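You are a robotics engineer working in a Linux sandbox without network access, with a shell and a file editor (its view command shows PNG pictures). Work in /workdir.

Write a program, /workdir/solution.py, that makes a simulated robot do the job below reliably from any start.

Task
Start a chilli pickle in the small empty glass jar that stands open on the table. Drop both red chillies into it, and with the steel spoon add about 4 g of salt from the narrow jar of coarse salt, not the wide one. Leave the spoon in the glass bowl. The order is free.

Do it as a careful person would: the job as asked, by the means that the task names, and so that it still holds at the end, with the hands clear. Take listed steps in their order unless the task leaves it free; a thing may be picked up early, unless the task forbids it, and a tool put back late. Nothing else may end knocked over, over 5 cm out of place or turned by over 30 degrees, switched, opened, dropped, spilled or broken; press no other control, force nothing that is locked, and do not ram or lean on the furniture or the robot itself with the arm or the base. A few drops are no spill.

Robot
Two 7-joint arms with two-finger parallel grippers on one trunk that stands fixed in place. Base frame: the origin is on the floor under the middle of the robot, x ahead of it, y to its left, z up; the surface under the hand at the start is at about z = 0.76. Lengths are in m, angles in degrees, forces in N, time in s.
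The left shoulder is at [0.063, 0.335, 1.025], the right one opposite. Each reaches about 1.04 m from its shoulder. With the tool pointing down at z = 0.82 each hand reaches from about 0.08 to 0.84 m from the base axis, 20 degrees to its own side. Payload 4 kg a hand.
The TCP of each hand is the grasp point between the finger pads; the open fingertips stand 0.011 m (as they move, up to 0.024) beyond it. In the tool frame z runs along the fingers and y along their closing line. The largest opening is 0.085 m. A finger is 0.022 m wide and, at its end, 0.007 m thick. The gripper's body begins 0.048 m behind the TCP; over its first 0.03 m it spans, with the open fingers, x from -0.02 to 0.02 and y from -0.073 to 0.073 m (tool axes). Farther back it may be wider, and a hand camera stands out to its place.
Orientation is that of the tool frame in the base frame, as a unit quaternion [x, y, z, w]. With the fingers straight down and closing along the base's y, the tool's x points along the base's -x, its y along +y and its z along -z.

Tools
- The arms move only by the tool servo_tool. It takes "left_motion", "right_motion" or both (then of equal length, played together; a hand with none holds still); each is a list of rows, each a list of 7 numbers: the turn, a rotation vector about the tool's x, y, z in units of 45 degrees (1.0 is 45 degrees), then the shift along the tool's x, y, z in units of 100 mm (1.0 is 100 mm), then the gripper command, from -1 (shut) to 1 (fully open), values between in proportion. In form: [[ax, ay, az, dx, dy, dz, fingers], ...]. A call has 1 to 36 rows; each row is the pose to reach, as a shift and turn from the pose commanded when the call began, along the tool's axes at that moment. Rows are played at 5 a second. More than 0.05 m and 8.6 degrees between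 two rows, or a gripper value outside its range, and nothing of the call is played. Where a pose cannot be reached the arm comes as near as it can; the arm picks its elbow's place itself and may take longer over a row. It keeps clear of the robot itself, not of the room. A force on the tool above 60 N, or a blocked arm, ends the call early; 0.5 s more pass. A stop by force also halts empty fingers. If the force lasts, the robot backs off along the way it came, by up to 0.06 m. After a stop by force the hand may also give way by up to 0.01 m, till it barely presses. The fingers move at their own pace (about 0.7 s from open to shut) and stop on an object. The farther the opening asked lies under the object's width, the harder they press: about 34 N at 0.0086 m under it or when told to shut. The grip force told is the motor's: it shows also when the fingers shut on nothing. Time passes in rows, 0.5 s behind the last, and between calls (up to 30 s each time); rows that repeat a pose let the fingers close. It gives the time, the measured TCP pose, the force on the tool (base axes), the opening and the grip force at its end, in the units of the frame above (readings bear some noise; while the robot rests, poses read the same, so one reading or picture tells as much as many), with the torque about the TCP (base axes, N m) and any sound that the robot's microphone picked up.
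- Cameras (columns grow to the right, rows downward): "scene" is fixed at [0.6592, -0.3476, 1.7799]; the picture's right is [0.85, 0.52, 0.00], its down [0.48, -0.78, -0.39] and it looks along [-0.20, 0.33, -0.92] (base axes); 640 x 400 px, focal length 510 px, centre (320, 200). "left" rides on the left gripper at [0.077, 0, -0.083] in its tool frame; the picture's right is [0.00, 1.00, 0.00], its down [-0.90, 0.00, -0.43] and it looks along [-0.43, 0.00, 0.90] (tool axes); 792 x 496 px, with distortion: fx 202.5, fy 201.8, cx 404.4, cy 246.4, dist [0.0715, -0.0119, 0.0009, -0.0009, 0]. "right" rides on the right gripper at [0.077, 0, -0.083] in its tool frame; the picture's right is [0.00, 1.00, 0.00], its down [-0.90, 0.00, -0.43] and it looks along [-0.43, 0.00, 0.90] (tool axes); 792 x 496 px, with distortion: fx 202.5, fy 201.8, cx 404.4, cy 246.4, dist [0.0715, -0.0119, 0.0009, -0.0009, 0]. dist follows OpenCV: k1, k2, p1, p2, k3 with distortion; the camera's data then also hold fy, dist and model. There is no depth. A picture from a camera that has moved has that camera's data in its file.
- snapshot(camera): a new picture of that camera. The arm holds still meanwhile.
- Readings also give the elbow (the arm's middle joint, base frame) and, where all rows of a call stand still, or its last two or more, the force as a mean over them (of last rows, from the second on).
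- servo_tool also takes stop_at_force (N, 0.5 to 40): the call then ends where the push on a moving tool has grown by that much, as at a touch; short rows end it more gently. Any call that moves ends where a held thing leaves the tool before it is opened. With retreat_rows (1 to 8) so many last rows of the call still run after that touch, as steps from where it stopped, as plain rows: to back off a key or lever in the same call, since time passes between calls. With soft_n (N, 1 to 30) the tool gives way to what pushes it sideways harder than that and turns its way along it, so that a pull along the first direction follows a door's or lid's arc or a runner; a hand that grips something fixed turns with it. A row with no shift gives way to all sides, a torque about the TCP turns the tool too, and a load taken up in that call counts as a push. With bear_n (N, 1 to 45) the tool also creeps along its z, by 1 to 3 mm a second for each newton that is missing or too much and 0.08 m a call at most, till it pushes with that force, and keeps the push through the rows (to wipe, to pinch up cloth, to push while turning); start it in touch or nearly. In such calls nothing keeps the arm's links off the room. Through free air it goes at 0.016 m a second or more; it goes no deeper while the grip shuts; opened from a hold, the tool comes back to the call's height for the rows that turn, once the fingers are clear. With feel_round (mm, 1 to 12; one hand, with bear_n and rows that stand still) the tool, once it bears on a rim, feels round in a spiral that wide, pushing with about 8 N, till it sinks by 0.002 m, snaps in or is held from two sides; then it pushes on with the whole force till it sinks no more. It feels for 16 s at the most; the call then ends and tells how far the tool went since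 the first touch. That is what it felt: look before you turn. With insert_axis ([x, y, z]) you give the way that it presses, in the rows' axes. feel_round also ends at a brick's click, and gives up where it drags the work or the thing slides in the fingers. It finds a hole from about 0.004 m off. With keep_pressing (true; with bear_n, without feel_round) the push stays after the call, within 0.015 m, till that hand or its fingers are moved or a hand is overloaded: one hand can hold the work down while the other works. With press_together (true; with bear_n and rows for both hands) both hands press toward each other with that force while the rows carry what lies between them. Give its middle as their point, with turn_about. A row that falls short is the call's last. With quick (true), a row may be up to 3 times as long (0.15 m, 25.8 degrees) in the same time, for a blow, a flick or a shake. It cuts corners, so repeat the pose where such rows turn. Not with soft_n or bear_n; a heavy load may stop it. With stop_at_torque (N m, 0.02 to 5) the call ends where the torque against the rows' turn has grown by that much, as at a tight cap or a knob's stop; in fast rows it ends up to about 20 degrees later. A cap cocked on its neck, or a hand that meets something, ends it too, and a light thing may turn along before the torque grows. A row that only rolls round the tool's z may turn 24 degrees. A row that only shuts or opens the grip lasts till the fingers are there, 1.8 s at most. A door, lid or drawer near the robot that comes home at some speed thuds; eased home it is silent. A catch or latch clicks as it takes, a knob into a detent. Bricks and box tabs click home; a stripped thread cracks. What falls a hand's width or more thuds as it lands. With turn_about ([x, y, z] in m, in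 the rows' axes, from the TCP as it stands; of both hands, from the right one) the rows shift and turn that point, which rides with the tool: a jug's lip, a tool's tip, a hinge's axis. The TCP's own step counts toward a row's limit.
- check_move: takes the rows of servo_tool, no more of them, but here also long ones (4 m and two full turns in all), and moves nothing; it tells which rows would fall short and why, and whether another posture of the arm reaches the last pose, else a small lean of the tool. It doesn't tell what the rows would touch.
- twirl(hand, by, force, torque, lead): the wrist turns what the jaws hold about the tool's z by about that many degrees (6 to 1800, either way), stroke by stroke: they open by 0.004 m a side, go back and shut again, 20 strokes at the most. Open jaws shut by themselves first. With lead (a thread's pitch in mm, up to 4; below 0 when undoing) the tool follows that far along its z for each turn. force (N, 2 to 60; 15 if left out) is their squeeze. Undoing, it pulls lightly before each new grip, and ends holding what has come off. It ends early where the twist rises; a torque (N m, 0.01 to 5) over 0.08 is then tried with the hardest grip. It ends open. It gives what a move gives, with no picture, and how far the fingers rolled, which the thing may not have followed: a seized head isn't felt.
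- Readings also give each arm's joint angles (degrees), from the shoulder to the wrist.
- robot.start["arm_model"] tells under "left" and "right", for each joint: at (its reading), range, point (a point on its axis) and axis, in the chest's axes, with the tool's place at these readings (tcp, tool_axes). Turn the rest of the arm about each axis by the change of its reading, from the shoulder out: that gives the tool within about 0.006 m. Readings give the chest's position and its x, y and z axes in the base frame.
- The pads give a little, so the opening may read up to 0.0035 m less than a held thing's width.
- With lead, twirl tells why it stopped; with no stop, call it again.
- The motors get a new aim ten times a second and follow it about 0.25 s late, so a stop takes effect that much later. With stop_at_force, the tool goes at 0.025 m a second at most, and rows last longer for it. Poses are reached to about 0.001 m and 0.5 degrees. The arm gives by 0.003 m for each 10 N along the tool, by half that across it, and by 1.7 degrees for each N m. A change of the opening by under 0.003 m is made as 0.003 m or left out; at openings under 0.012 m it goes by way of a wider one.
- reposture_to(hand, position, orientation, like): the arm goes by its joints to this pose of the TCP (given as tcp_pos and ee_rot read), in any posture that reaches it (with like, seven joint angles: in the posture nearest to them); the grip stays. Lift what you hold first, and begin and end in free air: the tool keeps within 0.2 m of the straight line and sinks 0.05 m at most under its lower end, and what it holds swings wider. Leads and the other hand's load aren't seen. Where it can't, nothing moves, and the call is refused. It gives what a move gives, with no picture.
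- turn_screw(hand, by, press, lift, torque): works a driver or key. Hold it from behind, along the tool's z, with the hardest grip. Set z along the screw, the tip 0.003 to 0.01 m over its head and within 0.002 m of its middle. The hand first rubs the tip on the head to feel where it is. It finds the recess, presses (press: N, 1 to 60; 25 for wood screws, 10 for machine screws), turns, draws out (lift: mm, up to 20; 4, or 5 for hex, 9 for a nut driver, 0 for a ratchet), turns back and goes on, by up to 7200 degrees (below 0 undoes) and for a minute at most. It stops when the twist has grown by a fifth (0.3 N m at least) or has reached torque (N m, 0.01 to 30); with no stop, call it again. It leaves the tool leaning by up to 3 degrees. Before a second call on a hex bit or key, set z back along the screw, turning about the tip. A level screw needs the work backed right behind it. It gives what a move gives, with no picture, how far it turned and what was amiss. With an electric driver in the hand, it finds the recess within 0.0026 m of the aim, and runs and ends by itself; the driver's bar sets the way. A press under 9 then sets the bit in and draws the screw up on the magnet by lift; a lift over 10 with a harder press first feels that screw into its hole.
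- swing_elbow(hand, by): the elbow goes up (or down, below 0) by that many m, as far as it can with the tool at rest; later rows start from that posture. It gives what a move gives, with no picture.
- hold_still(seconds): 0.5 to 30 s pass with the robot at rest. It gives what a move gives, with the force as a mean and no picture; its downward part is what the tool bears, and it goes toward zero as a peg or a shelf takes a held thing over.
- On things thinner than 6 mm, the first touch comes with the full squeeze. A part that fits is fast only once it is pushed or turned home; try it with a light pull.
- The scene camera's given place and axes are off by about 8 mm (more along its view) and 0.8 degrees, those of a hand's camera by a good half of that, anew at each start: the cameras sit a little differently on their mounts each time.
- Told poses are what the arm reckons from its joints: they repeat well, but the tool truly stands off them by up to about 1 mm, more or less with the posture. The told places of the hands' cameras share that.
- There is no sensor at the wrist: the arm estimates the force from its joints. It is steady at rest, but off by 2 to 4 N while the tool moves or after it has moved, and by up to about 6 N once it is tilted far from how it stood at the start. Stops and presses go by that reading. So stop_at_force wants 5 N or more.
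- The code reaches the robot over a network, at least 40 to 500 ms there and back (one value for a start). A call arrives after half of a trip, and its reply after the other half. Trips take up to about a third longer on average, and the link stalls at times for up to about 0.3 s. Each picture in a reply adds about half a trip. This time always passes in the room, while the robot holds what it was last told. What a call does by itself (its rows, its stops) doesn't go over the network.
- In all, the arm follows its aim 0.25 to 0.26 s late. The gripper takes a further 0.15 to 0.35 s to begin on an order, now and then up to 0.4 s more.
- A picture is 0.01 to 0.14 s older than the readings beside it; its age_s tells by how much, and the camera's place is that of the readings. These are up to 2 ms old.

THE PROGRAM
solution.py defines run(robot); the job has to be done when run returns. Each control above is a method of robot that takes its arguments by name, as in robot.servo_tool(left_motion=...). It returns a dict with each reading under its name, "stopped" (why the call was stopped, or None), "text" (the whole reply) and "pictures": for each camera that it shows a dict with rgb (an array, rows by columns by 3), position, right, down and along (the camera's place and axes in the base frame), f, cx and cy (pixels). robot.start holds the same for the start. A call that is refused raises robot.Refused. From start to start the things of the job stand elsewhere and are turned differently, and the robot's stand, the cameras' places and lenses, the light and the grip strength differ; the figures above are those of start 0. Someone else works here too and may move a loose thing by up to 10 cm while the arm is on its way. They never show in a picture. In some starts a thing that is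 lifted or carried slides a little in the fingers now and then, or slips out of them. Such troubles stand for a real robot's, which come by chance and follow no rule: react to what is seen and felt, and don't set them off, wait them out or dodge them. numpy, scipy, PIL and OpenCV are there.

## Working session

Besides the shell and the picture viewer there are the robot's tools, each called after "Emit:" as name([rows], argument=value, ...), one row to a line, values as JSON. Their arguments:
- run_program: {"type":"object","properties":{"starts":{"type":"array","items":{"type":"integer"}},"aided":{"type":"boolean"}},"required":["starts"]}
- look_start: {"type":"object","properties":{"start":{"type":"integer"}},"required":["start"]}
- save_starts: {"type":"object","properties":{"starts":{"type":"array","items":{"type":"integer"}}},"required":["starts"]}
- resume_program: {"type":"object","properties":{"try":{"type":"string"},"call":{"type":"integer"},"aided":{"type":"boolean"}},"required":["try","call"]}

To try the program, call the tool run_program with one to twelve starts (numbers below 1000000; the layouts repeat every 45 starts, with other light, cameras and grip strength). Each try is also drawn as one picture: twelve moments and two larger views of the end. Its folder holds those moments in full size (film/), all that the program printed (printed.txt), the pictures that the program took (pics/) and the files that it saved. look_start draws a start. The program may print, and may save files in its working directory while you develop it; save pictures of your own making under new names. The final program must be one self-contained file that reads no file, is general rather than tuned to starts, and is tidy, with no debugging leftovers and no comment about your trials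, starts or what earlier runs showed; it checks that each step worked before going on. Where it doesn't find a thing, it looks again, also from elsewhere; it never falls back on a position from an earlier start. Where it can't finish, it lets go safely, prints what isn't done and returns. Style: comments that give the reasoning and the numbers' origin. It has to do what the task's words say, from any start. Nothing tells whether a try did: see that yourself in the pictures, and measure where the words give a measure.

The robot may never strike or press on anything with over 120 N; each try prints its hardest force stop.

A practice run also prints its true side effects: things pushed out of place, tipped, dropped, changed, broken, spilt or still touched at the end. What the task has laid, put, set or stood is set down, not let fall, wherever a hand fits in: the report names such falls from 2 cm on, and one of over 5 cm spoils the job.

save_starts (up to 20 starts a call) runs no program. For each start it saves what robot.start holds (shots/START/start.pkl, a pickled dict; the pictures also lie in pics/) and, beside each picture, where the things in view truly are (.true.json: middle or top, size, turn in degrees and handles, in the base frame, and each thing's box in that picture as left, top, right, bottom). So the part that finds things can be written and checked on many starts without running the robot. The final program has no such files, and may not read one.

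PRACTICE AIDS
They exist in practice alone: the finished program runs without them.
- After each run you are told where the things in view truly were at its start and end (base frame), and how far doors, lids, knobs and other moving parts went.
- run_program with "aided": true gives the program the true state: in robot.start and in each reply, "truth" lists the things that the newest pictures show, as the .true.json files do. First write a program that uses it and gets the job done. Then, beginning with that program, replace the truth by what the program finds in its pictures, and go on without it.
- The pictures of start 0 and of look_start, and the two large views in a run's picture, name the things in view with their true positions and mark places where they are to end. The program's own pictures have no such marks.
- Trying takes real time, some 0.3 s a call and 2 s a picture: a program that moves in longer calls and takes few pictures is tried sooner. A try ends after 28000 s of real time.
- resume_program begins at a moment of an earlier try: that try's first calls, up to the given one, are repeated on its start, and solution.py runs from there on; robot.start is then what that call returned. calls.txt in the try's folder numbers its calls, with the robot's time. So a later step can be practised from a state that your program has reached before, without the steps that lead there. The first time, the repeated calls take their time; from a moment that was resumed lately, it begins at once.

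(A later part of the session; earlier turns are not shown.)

View /workdir/view/a.png

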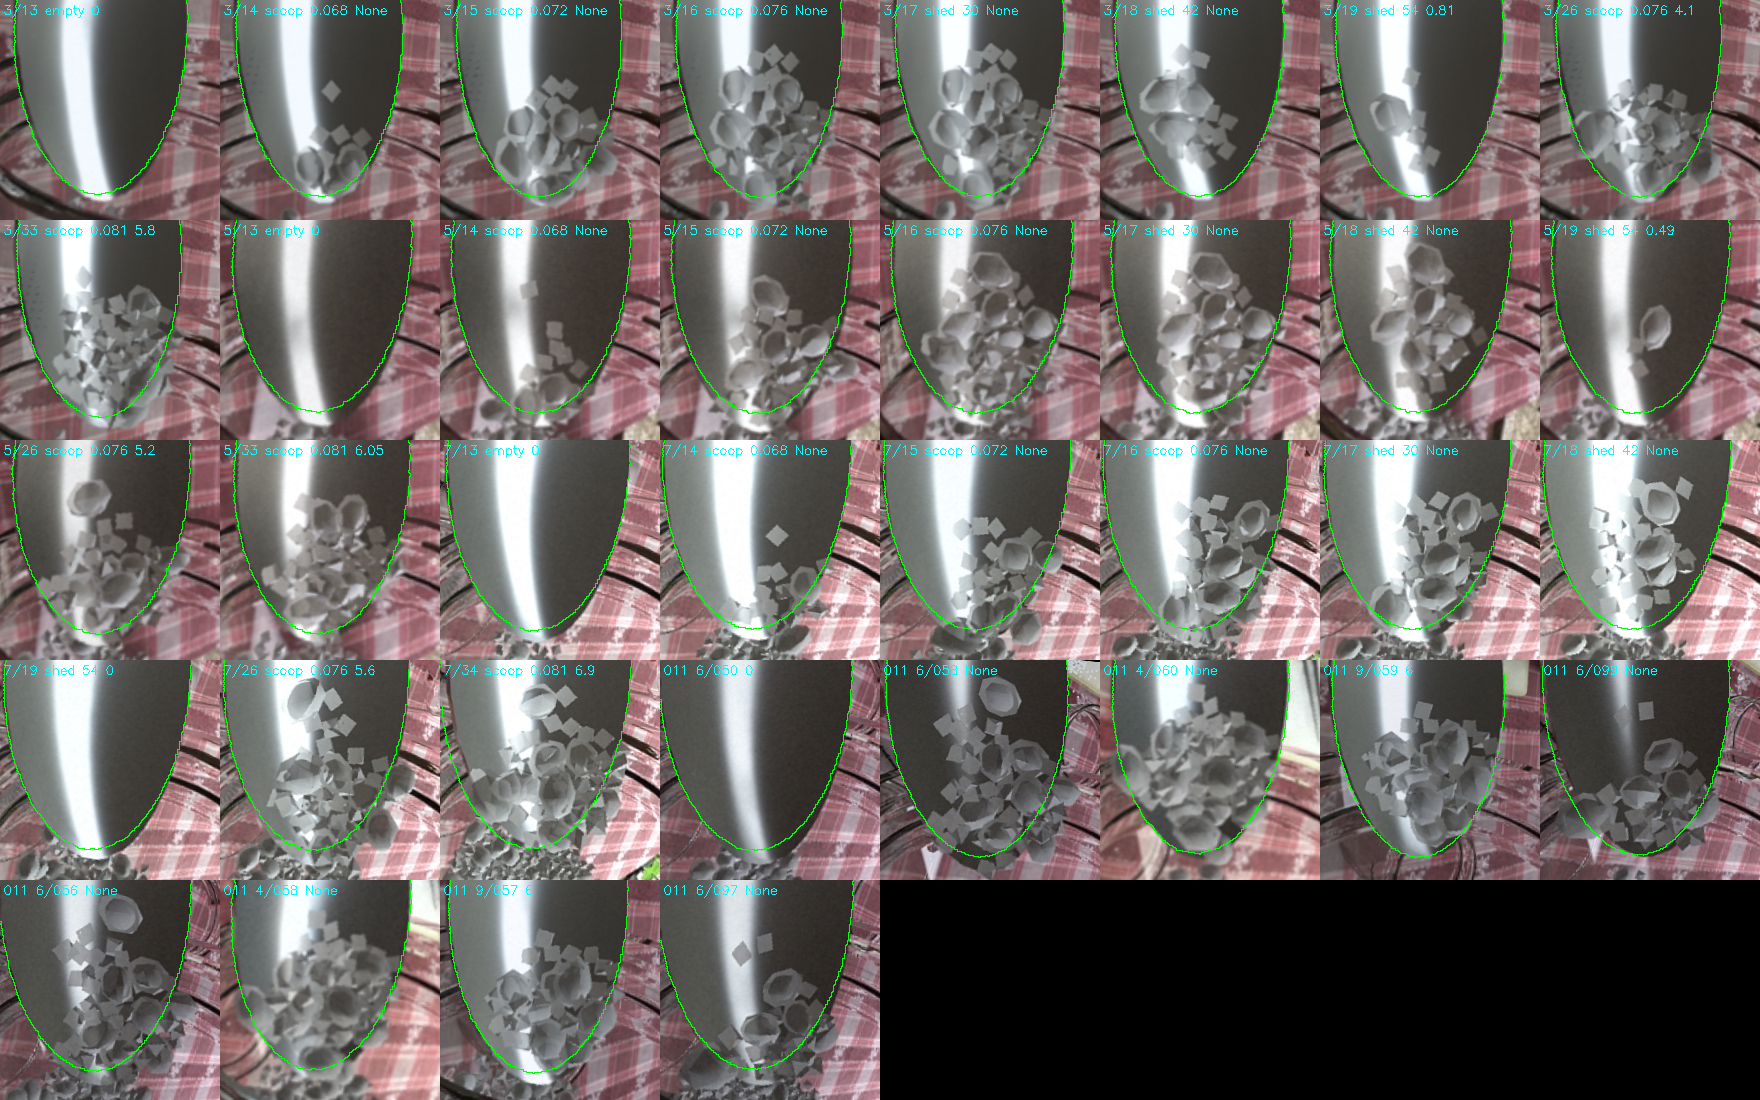

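```bash
cd /workdir; wc -l src/*.py exp/*.py dev/*.py; cat src/10_geometry.py src/20_camera.py
```

```text
   95 src/10_geometry.py
  177 src/20_camera.py
  334 src/30_arms.py
  102 src/40_seeing.py
  114 src/45_spoon.py
   58 src/47_jar.py
  394 src/60_job.py
   59 exp/e10.py
   71 exp/e12.py
   13 exp/survey.py
   95 dev/base.py
   16 dev/cam.py
   12 dev/crop.py
   22 dev/debug.py
   53 dev/devlib.py
   23 dev/exp1.py
   32 dev/kin.py
   49 dev/lib0.py
   56 dev/mock.py
   13 dev/mont.py
   14 dev/t.py
    7 dev/truth.py
 1809 total
import itertools

import cv2
import numpy as np
from scipy import ndimage
from scipy.optimize import least_squares, minimize
from scipy.spatial.transform import Rotation

UP = np.array([0.0, 0.0, 1.0])
HANDS = ("left", "right")
TABLE = 0.76


def unit(v):
    v = np.asarray(v, float)
    return v / np.linalg.norm(v)


def heading(azimuth, dip=0.0):
    """Unit vector at that azimuth, dip degrees below the level."""
    a, d = np.radians(azimuth), np.radians(dip)
    return np.array([np.cos(a) * np.cos(d), np.sin(a) * np.cos(d), -np.sin(d)])


def azimuth_of(v):
    return float(np.degrees(np.arctan2(v[1], v[0])))


def dip_of(v):
    return float(np.degrees(np.arcsin(np.clip(-unit(v)[2], -1, 1))))


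def wrap(degrees):
    return (degrees + 180.0) % 360.0 - 180.0


def turn(axis, degrees):
    return Rotation.from_rotvec(unit(axis) * np.radians(degrees)).as_matrix()


def axes(z, x):
    """Rotation whose third column is z and whose first is as near to x as can be."""
    z = unit(z)
    x = unit(np.asarray(x, float) - z * np.dot(x, z))
    return np.column_stack([x, np.cross(z, x), z])


def pose(position=(0, 0, 0), rotation=np.eye(3)):
    T = np.eye(4)
    T[:3, :3], T[:3, 3] = rotation, position
    return T


def inverse(T):
    return pose(-T[:3, :3].T @ T[:3, 3], T[:3, :3].T)


def carry(T, points):
    return np.asarray(points, float) @ T[:3, :3].T + T[:3, 3]


def shifted(T, by):
    return pose(T[:3, 3] + by, T[:3, :3])


def swung(T, point, axis, degrees):
    """T turned about the line through point."""
    R = turn(axis, degrees)
    return pose(point + R @ (T[:3, 3] - point), R @ T[:3, :3])


def gap(A, B):
    """Distance (m) and angle (degrees) between two poses."""
    cos = (np.trace(A[:3, :3].T @ B[:3, :3]) - 1) / 2
    return np.linalg.norm(A[:3, 3] - B[:3, 3]), np.degrees(np.arccos(np.clip(cos, -1, 1)))


def line(A, B, step=0.04, swing=7.5):
    """Poses from A (left out) to B, no more than step and swing apart."""
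    distance, angle = gap(A, B)
    n = max(1, int(np.ceil(max(distance / step, angle / swing))))
    spin = Rotation.from_matrix(A[:3, :3].T @ B[:3, :3]).as_rotvec()
    return [pose(A[:3, 3] + (B[:3, 3] - A[:3, 3]) * k / n,
                 A[:3, :3] @ Rotation.from_rotvec(spin * k / n).as_matrix()) for k in range(1, n + 1)]


def route(poses, step=0.04, swing=7.5):
    return [T for A, B in zip(poses, poses[1:]) for T in line(A, B, step, swing)]


def circle(centre, radius, normal=UP, n=72):
    R = axes(normal, [0.36, 0.8, 0.48])
    t = np.arange(n) * 2 * np.pi / n
    return np.asarray(centre) + radius * (np.outer(np.cos(t), R[:, 0]) + np.outer(np.sin(t), R[:, 1]))


# ---------------------------------------------------------------- cameras

class Picture:
    """One picture with its camera. mount (shift and rotation vector, camera axes) is the
    correction to the told place; all pictures of a camera share the same array."""

    def __init__(self, data, mount, name):
        self.name, self.mount, self.rgb = name, mount, np.ascontiguousarray(data["rgb"])
        told = np.column_stack([data["right"], data["down"], data["along"]])
        self.told = pose(data["position"], Rotation.from_matrix(told).as_matrix())
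        self.focal = np.array([data["f"], data.get("fy", data["f"])])
        self.centre = np.array([data["cx"], data["cy"]]) - 0.5
        self.dist = np.array(data.get("dist", np.zeros(5)), float)
        self.opening = 0.085
        self.cover = []         # balls (x, y, z, radius) round what the hand holds, where that is in the way

    def place(self, mount=None):
        m = self.mount if mount is None else mount
        return self.told @ pose(m[:3], Rotation.from_rotvec(m[3:]).as_matrix())

    @property
    def eye(self):
        return self.place()[:3, 3]

    def project(self, points):
        c = carry(inverse(self.place()), points)
        x, y = np.moveaxis(c[..., :2] / np.maximum(c[..., 2:], 1e-4), -1, 0)
        r = np.minimum(x * x + y * y, 6.0)      # beyond the corners the polynomial folds back
        k1, k2, p1, p2 = self.dist[:4]
        g = 1 + k1 * r + k2 * r * r
        return np.stack([x * g + 2 * p1 * x * y + p2 * (r + 2 * x * x),
                         y * g + 2 * p2 * x * y + p1 * (r + 2 * y * y)], -1) * self.focal + self.centre

    def bearings(self, pixels):
        """Lines of sight in the camera's own axes."""
        seen = ((np.asarray(pixels, float) - self.centre) / self.focal).reshape(-1, 1, 2)
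        flat = cv2.undistortPointsIter(seen, np.eye(3), self.dist, None, None, (1, 20, 0))[:, 0]
        return np.column_stack([flat, np.ones(len(flat))])

    def on_level(self, pixels, z):
        T = self.place()
        rays = self.bearings(pixels) @ T[:3, :3].T
        return T[:3, 3] + rays * ((z - T[2, 3]) / rays[:, 2])[:, None]

    def sample(self, image, points):
        pixels = self.project(points).astype(np.float32)
        count = pixels.size // 2
        flat = np.resize(pixels, (-(-count // 512), 512, 2))        # remap takes no very long rows
        values = cv2.remap(image, flat, None, cv2.INTER_LINEAR).reshape((-1,) + image.shape[2:])
        return values[:count].reshape(pixels.shape[:-1] + image.shape[2:])

    def free(self):
        """1 where the picture shows the room and not the camera's own gripper. The outline is
        that of the fingers and their links, drawn a little too large."""
        mask = np.ones(self.rgb.shape[:2], np.uint8)
        k = self.opening / 0.085
        side = np.array([[0, 500], [0, 375 + 35 * (1 - k)], [-4 + 72 * k, 352], [-4 + 66 * k, 268], [32 + 76 * k, 268],
                         [70 + 70 * k, 312], [125 + 90 * k, 325 + 15 * k], [400, 470], [400, 500]])
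        side[:, 0] = np.maximum(side[:, 0], 0)
        for sign in (-1, 1):
            cv2.fillPoly(mask, [np.int32(side * [sign, 1] + [self.centre[0], 0])], 0)
        for *centre, radius in self.cover:
            cv2.fillPoly(mask, [np.int32(self.project(circle(centre, radius, centre - self.eye, 16)))], 0)
        return mask

    def shows(self, points):
        return self.sample(self.free().astype(np.float32), points) > 0.99

    def grain(self, points):
        """Size of a pixel at these points, on a level surface (mean of both directions)."""
        rays = np.asarray(points) - self.eye
        distance = np.linalg.norm(rays, axis=-1)
        return distance / self.focal[0] / np.sqrt(np.maximum(-rays[..., 2] / distance, 0.05))


class Grid:
    """Level raster in the base frame: rows run along x, columns along y."""

    def __init__(self, low, high, step):
        self.low, self.step = np.array(low[:2], float), step
        self.shape = tuple(int(round((b - a) / step)) + 1 for a, b in zip(low[:2], high[:2]))

    @classmethod
    def around(cls, centre, reach, step):
        return cls(np.array(centre[:2]) - reach, np.array(centre[:2]) + reach, step)

    def points(self, z):
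        cells = np.moveaxis(np.indices(self.shape), 0, -1)
        return self.at(cells, z)

    def at(self, cells, z):
        xy = self.low + np.asarray(cells, float) * self.step
        return np.concatenate([xy, np.full(xy.shape[:-1] + (1,), z)], -1)

    def cell(self, points):
        return (np.asarray(points)[..., :2] - self.low) / self.step


def blur(image, sigma):
    return cv2.GaussianBlur(image, (0, 0), sigma)


def peak(score):
    """Place of the highest value, to a fraction of a cell."""
    i, j = np.unravel_index(np.argmax(score), score.shape)
    place = np.array([i, j], float)
    if 0 < i < score.shape[0] - 1 and 0 < j < score.shape[1] - 1:
        for k, (a, b, c) in enumerate((score[i - 1:i + 2, j], score[i, j - 1:j + 2])):
            place[k] += 0.5 * (a - c) / min(a - 2 * b + c, -1e-9)
    return place, float(score[i, j])


def cloth_matches(a, b, reach):
    """Spots of the tablecloth seen in both pictures, as lines of sight in each. reach (cells)
    stays under half of the pattern's 4 cm repeat."""
    grid = Grid((0.15, -0.7), (1.25, 0.7), 0.002)
    points = grid.points(TABLE)
    grains = [p.grain(points) for p in (a, b)]
    usable = a.shows(points) & b.shows(points) & (np.maximum(*grains) < 0.0045)
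    half = 13
    usable = cv2.erode(usable.astype(np.uint8), np.ones((2 * half + 7,) * 2, np.uint8), borderValue=0)
    usable[:half + reach + 1] = usable[-half - reach - 1:] = 0
    usable[:, :half + reach + 1] = usable[:, -half - reach - 1:] = 0
    if not usable.any():
        return None
    flat = [blur(p.sample(np.log(p.rgb[..., 1].astype(np.float32) + 12), points), 0.9) for p in (a, b)]
    flat = [f - blur(f, 6) for f in flat]
    corners = cv2.goodFeaturesToTrack(flat[0], 150, 0.02, 12, mask=usable, blockSize=13)
    found = []
    for j, i in [] if corners is None else corners[:, 0].astype(int):
        w = half + reach
        score = cv2.matchTemplate(flat[1][i - w:i + w + 1, j - w:j + w + 1],
                                  flat[0][i - half:i + half + 1, j - half:j + half + 1], cv2.TM_CCOEFF_NORMED)
        place, best = peak(score)
        if best > 0.75 and np.abs(place - reach).max() < reach - 0.5:
            found.append([i, j, i + place[0] - reach, j + place[1] - reach, np.hypot(grains[0][i, j], grains[1][i, j])])
    if len(found) < 8:
        return None
    found = np.array(found)
    return (a, b, a.bearings(a.project(grid.at(found[:, :2], TABLE))),
            b.bearings(b.project(grid.at(found[:, 2:4], TABLE))), found[:, 4])


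def calibrate(pictures, mounts):
    """Finds how each camera sits on its mount: with the right mounts, a spot of the cloth lies
    at the same place in all pictures. The priors are the told errors of the cameras. Returns the
    number of spots that agree."""
    names = sorted({p.name for p in pictures})
    spread = np.tile([0.003, 0.003, 0.006, 0.006, 0.006, 0.006], len(names))

    def misfit(x, pairs):
        trial = dict(zip(names, (x * spread).reshape(-1, 6)))
        parts = [x]
        for a, b, seen_a, seen_b, size in pairs:
            spots = []
            for p, seen in ((a, seen_a), (b, seen_b)):
                T = p.place(trial[p.name])
                rays = seen @ T[:3, :3].T
                spots.append(T[:2, 3] + rays[:, :2] * ((TABLE - T[2, 3]) / rays[:, 2:]))
            error = (spots[0] - spots[1]) / (0.3 * size[:, None] + 0.0003)
            parts.append((error / (1 + np.sum(error ** 2, 1, keepdims=True) / 4) ** 0.35).ravel())
        return np.concatenate(parts)

    x = np.concatenate([mounts[n] for n in names]) / spread
    agreeing = 0
    for reach in (10, 4):
        pairs = [m for a, b in itertools.combinations(pictures, 2) for m in [cloth_matches(a, b, reach)] if m]
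        if not pairs:
            break
        fit = least_squares(misfit, x, args=(pairs,), max_nfev=25)
        x = fit.x
        for n, m in zip(names, (x * spread).reshape(-1, 6)):
            mounts[n][:] = m
        agreeing = int(np.sum(np.hypot(*fit.fun[len(x):].reshape(-1, 2).T) < 1.2))
    return agreeing
```

```bash
cd /workdir; cat src/30_arms.py
```

```text
# ---------------------------------------------------------------- the arms and what is in their way

class Arm:
    """Kinematics of one arm from the told model. Every method works on a batch of postures."""

    def __init__(self, start, hand):
        model, chest = start["arm_model"][hand], np.array(start["chest position"])
        self.zero, self.limits = np.radians(model["at"]), np.radians(model["range"])
        self.points = np.array(model["point"]) + chest
        self.axes = np.array([unit(a) for a in model["axis"]])
        self.shoulder = self.points[1]
        self.tool = pose(np.array(model["tcp"]) + chest,
                         Rotation.from_matrix(np.array(model["tool_axes"]).T).as_matrix())
        self.twists = np.zeros((7, 4, 4))
        for twist, axis, point in zip(self.twists, self.axes, self.points):
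            twist[:3, :3] = np.cross(axis, np.eye(3)).T
            twist[:3, 3] = -np.cross(axis, point)

    def forward(self, q):
        """Tool pose, and a point and the direction of each joint axis."""
        t = (q - self.zero)[..., None, None]
        links = np.eye(4) + np.sin(t) * self.twists + (1 - np.cos(t)) * (self.twists @ self.twists)
        for i in range(1, 7):
            links[..., i, :, :] = links[..., i - 1, :, :] @ links[..., i, :, :]
        R = links[..., :3, :3]
        return (links[..., 6, :, :] @ self.tool, (R @ self.points[..., None])[..., 0] + links[..., :3, 3],
                (R @ self.axes[..., None])[..., 0])

    def approach(self, q, goal, rounds, frozen=()):
        """Least joint motion toward the goals, which is also how the robot follows its rows.
        Returns the postures and how far they fall short (m; a radian counts as 0.3 m)."""
        for k in range(rounds + 1):
            T, points, directions = self.forward(q)
            spin = Rotation.from_matrix(goal[:, :3, :3] @ T[:, :3, :3].transpose(0, 2, 1)).as_rotvec()
            error = np.hstack([goal[:, :3, 3] - T[:, :3, 3], 0.3 * spin])
            if k == rounds:
                return q, np.linalg.norm(error, axis=1)
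            J = np.concatenate([np.cross(directions, T[:, None, :3, 3] - points), 0.3 * directions], 2)
            J[:, list(frozen)] = 0
            step = (J @ np.linalg.solve(J.transpose(0, 2, 1) @ J + 1e-4 * np.eye(6), error[..., None]))[..., 0]
            step *= np.minimum(1, 0.4 / (np.abs(step).max(1, keepdims=True) + 1e-9))
            q = np.clip(q + step, *self.limits.T)

    def follow(self, q, paths):
        """Postures and shortfalls along paths of tool poses; short paths wait at their end."""
        postures, shortfalls = [], []
        for k in range(max(map(len, paths))):
            q, short = self.approach(q, np.array([p[min(k, len(p) - 1)] for p in paths]), 3)
            postures.append(q)
            shortfalls.append(short)
        return np.stack(postures, 1), np.stack(shortfalls, 1)

    def upright(self, goals):
        """For each goal the two postures with the elbow on top: wrist bent one way or the other."""
        goals = np.repeat(np.array(goals), 2, 0)
        upper, fore, hand = 0.421, 0.314, 0.31          # link lengths, from the told model
        wrist = goals[:, :3, 3] - hand * goals[:, :3, 2] - self.shoulder
        span = np.clip(np.linalg.norm(wrist, axis=1), 0.25, 0.73)
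        q = np.zeros((len(goals), 7))
        q[:, 0] = -np.arctan2(wrist[:, 1], wrist[:, 0])
        q[:, 1] = (np.arctan2(np.hypot(wrist[:, 0], wrist[:, 1]), wrist[:, 2])
                   - np.arccos((upper ** 2 + span ** 2 - fore ** 2) / (2 * upper * span)))
        q[:, 3] = np.arccos((span ** 2 - upper ** 2 - fore ** 2) / (2 * upper * fore))
        # The three wrist joints are Euler angles about their axes as they stand at zero.
        T, _, directions = self.forward(q)
        z, y = directions[:, 4], directions[:, 5]
        y = y - z * np.sum(y * z, 1, keepdims=True)
        B = np.stack([np.cross(y, z), y, z], 2)
        rest = B.transpose(0, 2, 1) @ goals[:, :3, :3] @ T[:, :3, :3].transpose(0, 2, 1) @ B
        side = np.tile([1.0, -1.0], len(goals) // 2)
        q[:, 4] = np.arctan2(side * rest[:, 1, 2], side * rest[:, 0, 2])
        q[:, 5] = side * np.arccos(np.clip(rest[:, 2, 2], -1, 1))
        q[:, 6] = np.arctan2(side * rest[:, 2, 1], -side * rest[:, 2, 0]) * np.sign(np.sum(z * directions[:, 6], 1))
        return self.approach(np.clip(q, *self.limits.T), goals, 6)[0]

    def strain(self, q):
        """Cost of a posture: joints near their ends, the arm nearly stretched, the elbow swung aside."""
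        room = np.degrees(np.minimum(q - self.limits[:, 0], self.limits[:, 1] - q))
        stretched = np.maximum(0, 30 - np.degrees(q[..., 3])) / 20
        return np.sum((np.maximum(0, 14 - room) / 8) ** 2, -1) + stretched ** 2 + (q[..., 2] / 1.3) ** 2

    def balls(self, q, opening, load):
        """The arm, the hand and its load as balls (x, y, z, radius). The hand's are measured from
        side views: fingers, knuckles, body, the camera, the boxes beside and behind it."""
        half = opening / 2
        hand = [(0, s * y, z, r) for s in (-1, 1) for y, z, r in
                ((half + 0.004, 0.005, 0.011), (half + 0.012, -0.02, 0.014), (0.03 + 0.55 * half, -0.055, 0.02))]
        hand += [(0, 0, -0.078, 0.028), (0, 0, -0.125, 0.039), (0, 0, -0.18, 0.038), (0, 0, -0.24, 0.041),
                 (0.082, 0, -0.097, 0.026), (-0.04, 0, -0.098, 0.022),
                 (0.065, 0.025, -0.152, 0.027), (0.065, -0.025, -0.152, 0.027)]
        hand = np.array(hand + list(load))
        T, points, _ = self.forward(q)
        centres = hand[:, :3] @ np.swapaxes(T[..., :3, :3], -1, -2) + T[..., None, :3, 3]
        shoulder, elbow, wrist = (points[..., i:i + 1, :] for i in (1, 3, 5))
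        share = np.array([[0.25], [0.5], [0.75], [1.0]])
        centres = np.concatenate([centres, elbow + share * (wrist - elbow), shoulder + share * (elbow - shoulder)], -2)
        radii = np.concatenate([hand[:, 3], [0.05, 0.05, 0.05, 0.056, 0.055, 0.055, 0.055, 0.062]])
        return np.concatenate([centres, np.broadcast_to(radii[:, None], centres.shape[:-1] + (1,))], -1)


class Room:
    """What stands on the table: a height map of everything that hides the cloth, and the glass
    things, which hide nothing, as upright cylinders (x, y, radius, top)."""
    UNSEEN = TABLE + 0.125      # where the cloth was not seen, something as tall as the jars may stand

    def __init__(self):
        self.grid = Grid((0.1, -0.8), (1.3, 0.8), 0.005)
        self.heights = np.full(self.grid.shape, self.UNSEEN)
        self.glass = {}

    def survey(self, pictures):
        """Where two pictures show the same piece of cloth, both lines of sight to it are free.
        The map holds the highest point that no such line passes through."""
        fine = Grid((0.1, -0.8), (1.3, 0.8), 0.0025)
        points = fine.points(TABLE)
        flats, usable = [], []
        for p in pictures:
            flat = blur(p.sample(np.log(p.rgb[..., 1].astype(np.float32) + 12), points), 1.3)
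            flats.append(flat - blur(flat, 5))
            usable.append(p.shows(points) & (p.grain(points) < 0.006))
        cloth = np.zeros((len(pictures),) + fine.shape, np.float32)
        for a, b in itertools.combinations(range(len(pictures)), 2):
            alike = 2 * blur(flats[a] * flats[b], 3) / (blur(flats[a] ** 2 + flats[b] ** 2, 3) + 0.0004)
            same = cv2.morphologyEx(np.uint8((alike > 0.75) & usable[a] & usable[b]), cv2.MORPH_OPEN, np.ones((7, 7)))
            cloth[[a, b]] += same
        levels = np.arange(TABLE + 0.01, self.UNSEEN, 0.01)
        solid = np.ones((len(levels),) + self.grid.shape, bool)
        for layer, z in zip(solid, levels):
            for p, seen in zip(pictures, cloth):
                cells = fine.cell(p.eye + (self.grid.points(z) - p.eye) * (p.eye[2] - TABLE) / (p.eye[2] - z))
                layer &= cv2.remap(seen, np.float32(cells[..., 1]), np.float32(cells[..., 0]), cv2.INTER_NEAREST) == 0
        # What floats was only hidden: a thing stands on the table, and overhangs its foot by 15 mm at most.
        solid = ndimage.binary_opening(solid, np.ones((1, 3, 3)))
        standing = solid & ndimage.maximum_filter(np.logical_and.accumulate(solid), (1, 7, 7))
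        self.heights = np.max(np.where(standing, levels[:, None, None] + 0.005, TABLE), 0)

    def clear(self, centre, radius):
        self.heights[np.linalg.norm(self.grid.points(0)[..., :2] - centre[:2], axis=-1) < radius] = TABLE

    def height(self, points):
        cells = np.rint(self.grid.cell(points)).astype(int)
        return self.heights[tuple(np.clip(cells[..., k], 0, self.grid.shape[k] - 1) for k in (0, 1))]

    def crowding(self, balls, margin, skip=()):
        """How deep (m) the balls, grown by margin, reach into things, at the worst."""
        centres, radii = balls[..., :3], balls[..., 3] + margin
        worst = np.zeros(radii.shape)
        low = centres[..., 2] - radii < self.UNSEEN
        c, r = centres[low], radii[low]
        deep = np.zeros(len(r))
        underside = np.vstack([-UP, circle(-0.55 * UP, 0.83, n=8)])
        for direction in underside:
            points = c + r[:, None] * direction
            top = self.height(points)
            deep = np.maximum(deep, np.where(top > TABLE, top, TABLE - margin - 0.006) - points[:, 2])
        deep = np.minimum(deep, 0.012)          # the map is coarse and errs on the tall side
        for name, (x, y, radius, top) in self.glass.items():
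            if name not in skip:
                outside = np.hypot(c[:, 0] - x, c[:, 1] - y) - radius
                above = c[:, 2] - top
                away = np.where(np.maximum(outside, above) > 0,
                                np.hypot(np.maximum(outside, 0), np.maximum(above, 0)), np.maximum(outside, above))
                deep = np.maximum(deep, r - away)
        worst[low] = deep
        return worst


class GiveUp(Exception):
    """A step cannot be done; the text says why."""


class Hands:
    """The robot: its readings, its pictures, and moves that are checked against the model first."""

    def __init__(self, robot):
        self.robot, self.now = robot, robot.start
        self.arms = {h: Arm(robot.start, h) for h in HANDS}
        self.aim = {h: self.tool(h) for h in HANDS}
        self.grip = {h: 1.0 for h in HANDS}
        self.load = {h: [] for h in HANDS}
        self.mounts = {name: np.zeros(6) for name in HANDS}
        self.room = Room()

    def tool(self, hand):
        return pose(self.now[hand + "_tcp_pos"], Rotation.from_quat(self.now[hand + "_ee_rot"]).as_matrix())

    def joints(self, hand):
        return np.radians(self.now[hand + "_joint angles"])

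    def opening(self, hand):
        return self.now[hand + "_gripper_width"]

    def picture(self, camera, reply=None):
        reply = reply or self.robot.snapshot(camera=camera)
        picture = Picture(reply["pictures"][camera], self.mounts[camera], camera)
        picture.opening, picture.tool = self.opening(camera), self.tool(camera)
        return picture

    def play(self, hand, path, opening=None, **options):
        """Runs the tool through these poses. Returns whether it got to the last one."""
        if opening is not None:
            self.grip[hand] = float(np.clip(opening / 0.0425 - 1, -1, 1))
        for first in range(0, len(path), 36):
            part = path[first:first + 36]
            steps = [inverse(self.aim[hand]) @ T for T in part]
            rows = [[*map(float, Rotation.from_matrix(S[:3, :3]).as_rotvec() / (np.pi / 4)),
                     *map(float, S[:3, 3] / 0.1), self.grip[hand]] for S in steps]
            self.now = self.robot.servo_tool(**{hand + "_motion": rows}, **options)
            distance, angle = gap(part[-1], self.tool(hand))
            # Rows count from the commanded pose, which becomes the measured one after a stop.
            reached = not self.now["stopped"] and distance < 0.005 and angle < 2.5
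            self.aim[hand] = part[-1] if reached else self.tool(hand)
            if not reached:
                return False
        return True

    def move(self, hand, *poses, step=0.04, swing=7.5, **options):
        return self.play(hand, route([self.aim[hand], *poses], step, swing), **options)

    def fingers(self, hand, opening):
        """A row that only works the fingers lasts till they are there."""
        self.play(hand, [self.aim[hand]], opening)
        return self.opening(hand)

    def costs(self, hand, postures, shortfalls, opening, skip):
        """One number for each way through these postures; over 100 it must not be taken."""
        arm, other = self.arms[hand], HANDS[1 - HANDS.index(hand)]
        balls = arm.balls(postures, opening, self.load[hand])
        fixed = self.arms[other].balls(self.joints(other), self.opening(other), self.load[other])
        if other in skip:
            fixed = fixed[:0]
        # The arms' own posts and the mast between them, as seen in the scene picture.
        posts = [(x, y, z, 0.05) for x, y in ((0.06, 0.33), (0.06, -0.33), (-0.02, 0)) for z in (0.8, 0.88, 0.96)]
        fixed = np.vstack([fixed, posts, [(-0.02, 0, z, 0.04) for z in np.arange(1.04, 1.6, 0.08)]])
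        moving = balls[..., :-4, :]
        flat = moving.reshape(-1, 4)
        apart = np.sqrt(np.maximum(np.sum(flat[:, :3] ** 2, 1)[:, None] + np.sum(fixed[:, :3] ** 2, 1)
                                   - 2 * flat[:, :3] @ fixed[:, :3].T, 0)) - flat[:, 3:] - fixed[:, 3]
        apart = apart.min(1).reshape(len(postures), -1).min(1)
        deep = self.room.crowding(balls, 0.012, skip).max(1)
        jerk = np.degrees(np.abs(np.diff(postures, axis=1, prepend=postures[:, :1]))).max((1, 2))
        return (arm.strain(postures).max(1) + arm.strain(postures[:, -1]) + 1000 * (shortfalls.max(1) > 0.003)
                + np.sum((deep / 0.003) ** 2, 1) + 200 * (deep.max(1) > 0.0121)
                + (np.maximum(0, 0.02 - apart) / 0.003) ** 2 + (np.maximum(0, jerk - 18) / 10) ** 2)

    def rank(self, hand, options, opening=None, skip=()):
        """options are (penalty, key poses). Tries each from the elbow-up postures at its first pose;
        returns (cost, index, posture) of those that can be done, best first."""
        arm = self.arms[hand]
        starts = arm.upright([keys[0] for _, keys in options])
        paths = [[keys[0]] + route(keys, 0.04, 12) for _, keys in options for _ in range(2)]
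        cost = self.costs(hand, *arm.follow(starts, paths), opening or self.opening(hand), skip)
        total = cost + np.repeat([penalty for penalty, _ in options], 2)
        return [(total[k], k // 2, starts[k]) for k in np.argsort(total) if cost[k] < 100]

    def reach(self, hand, options, opening=None, skip=(), steady=False, step=0.045, swing=8.0):
        """Brings the tool to the first pose of the best option and returns that option's index.
        Ways there are straight or by the joints, and arched more or less; steady allows only
        straight ones, which keep a load level."""
        arm, here, q = self.arms[hand], self.aim[hand], self.joints(hand)
        width = opening or self.opening(hand)
        ranked = self.rank(hand, options, opening, skip)
        if not ranked:
            raise GiveUp("the %s hand has no clear way to the place" % hand)
        ways = []
        for _, index, goal in ranked[:10]:
            first = options[index][1][0]
            shapes = [line(here, first, 0.02, 4)]
            if not steady:
                shapes.append(list(arm.forward(np.linspace(q, goal, 40)[1:-1])[0]) + [first])
            for shape, arch in itertools.product(shapes, (0, 0.06, 0.13)):
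                rise = arch * np.minimum(1, 5 * np.minimum(s := np.linspace(0, 1, len(shape) + 1)[1:], 1 - s))
                ways.append((index, thin([here] + [shifted(T, UP * z) for T, z in zip(shape, rise)], step, swing)))
        postures, shortfalls = arm.follow(np.tile(q, (len(ways), 1)), [way for _, way in ways])
        cost = self.costs(hand, postures, shortfalls, width, skip)
        # With the elbow raised on arrival, what comes after depends only on which way the wrist is bent.
        after = {(index, goal[5] > 0): total for total, index, goal in ranked}
        total = cost + 1000 * (cost >= 100) + [after.get((index, end[5] > 0), 1000) + 0.03 * len(way)
                                              for (index, way), end in zip(ways, postures[:, -1])]
        index, way = ways[int(np.argmin(total))]
        if total.min() < (1000 if steady else ranked[0][0] + 12):
            if not self.play(hand, way, opening):
                raise GiveUp("the %s hand did not get through" % hand)
            self.raise_elbow(hand)
            if steady or self.can(hand, options[index][1], skip):
                return index
        elif steady:
            raise GiveUp("the %s hand has no level way to the place" % hand)
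        self.change_posture(hand, options[ranked[0][1]][1][0], ranked[0][2], opening)
        return ranked[0][1]

    def can(self, hand, keys, skip=()):
        """Whether the tool can go through these poses from the present posture."""
        way = self.arms[hand].follow(self.joints(hand)[None], [route([self.aim[hand], *keys], 0.04, 12)])
        return self.costs(hand, *way, self.opening(hand), skip)[0] < 100

    def raise_elbow(self, hand):
        """Following the tool lets the elbow drift aside, and the more so the further it has drifted."""
        arm = self.arms[hand]
        elbows = arm.forward(np.vstack([arm.upright([self.aim[hand]])[0], self.joints(hand)]))[1][:, 3]
        if elbows[0, 2] - elbows[1, 2] > 0.015:
            self.now = self.robot.swing_elbow(hand=hand, by=float(elbows[0, 2] - elbows[1, 2]))
            DEBUG('   elbow', hand, (elbows[0] - elbows[1]).round(3), np.degrees(self.joints(hand)).round(), gap(self.aim[hand], self.tool(hand)), self.now['time_s'])

    def change_posture(self, hand, target, goal, opening):
        """Goes by the joints, high above everything, where following the tool ends in a bad posture."""
        arm = self.arms[hand]
        lift = UP * max(0, 1.05 - self.aim[hand][2, 3])
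        if lift[2] > 0.01:
            self.move(hand, shifted(self.aim[hand], lift))
        high = shifted(target, UP * max(0, 1.05 - target[2, 3]))
        like = arm.follow(goal[None], [line(target, high)])[0][0, -1]
        try:
            self.now = self.robot.reposture_to(
                hand=hand, position=high[:3, 3].tolist(), like=np.degrees(like).tolist(),
                orientation=Rotation.from_matrix(high[:3, :3]).as_quat().tolist())
        except self.robot.Refused as refusal:
            raise GiveUp("the %s arm cannot change its posture (%s)" % (hand, refusal))
        self.aim[hand] = self.tool(hand)
        if not self.move(hand, target, opening=opening):
            raise GiveUp("the %s hand did not get through" % hand)


def thin(poses, step, swing):
    """As few rows as step and swing allow along these poses (the first is left out)."""
    fine = route(poses, step / 4, swing / 4)
    rows, last = [], poses[0]
    for T, following in zip(fine, fine[1:]):
        distance, angle = gap(last, following)
        if distance > step or angle > swing:
            rows.append(last := T)
    return rows + [poses[-1]]
```

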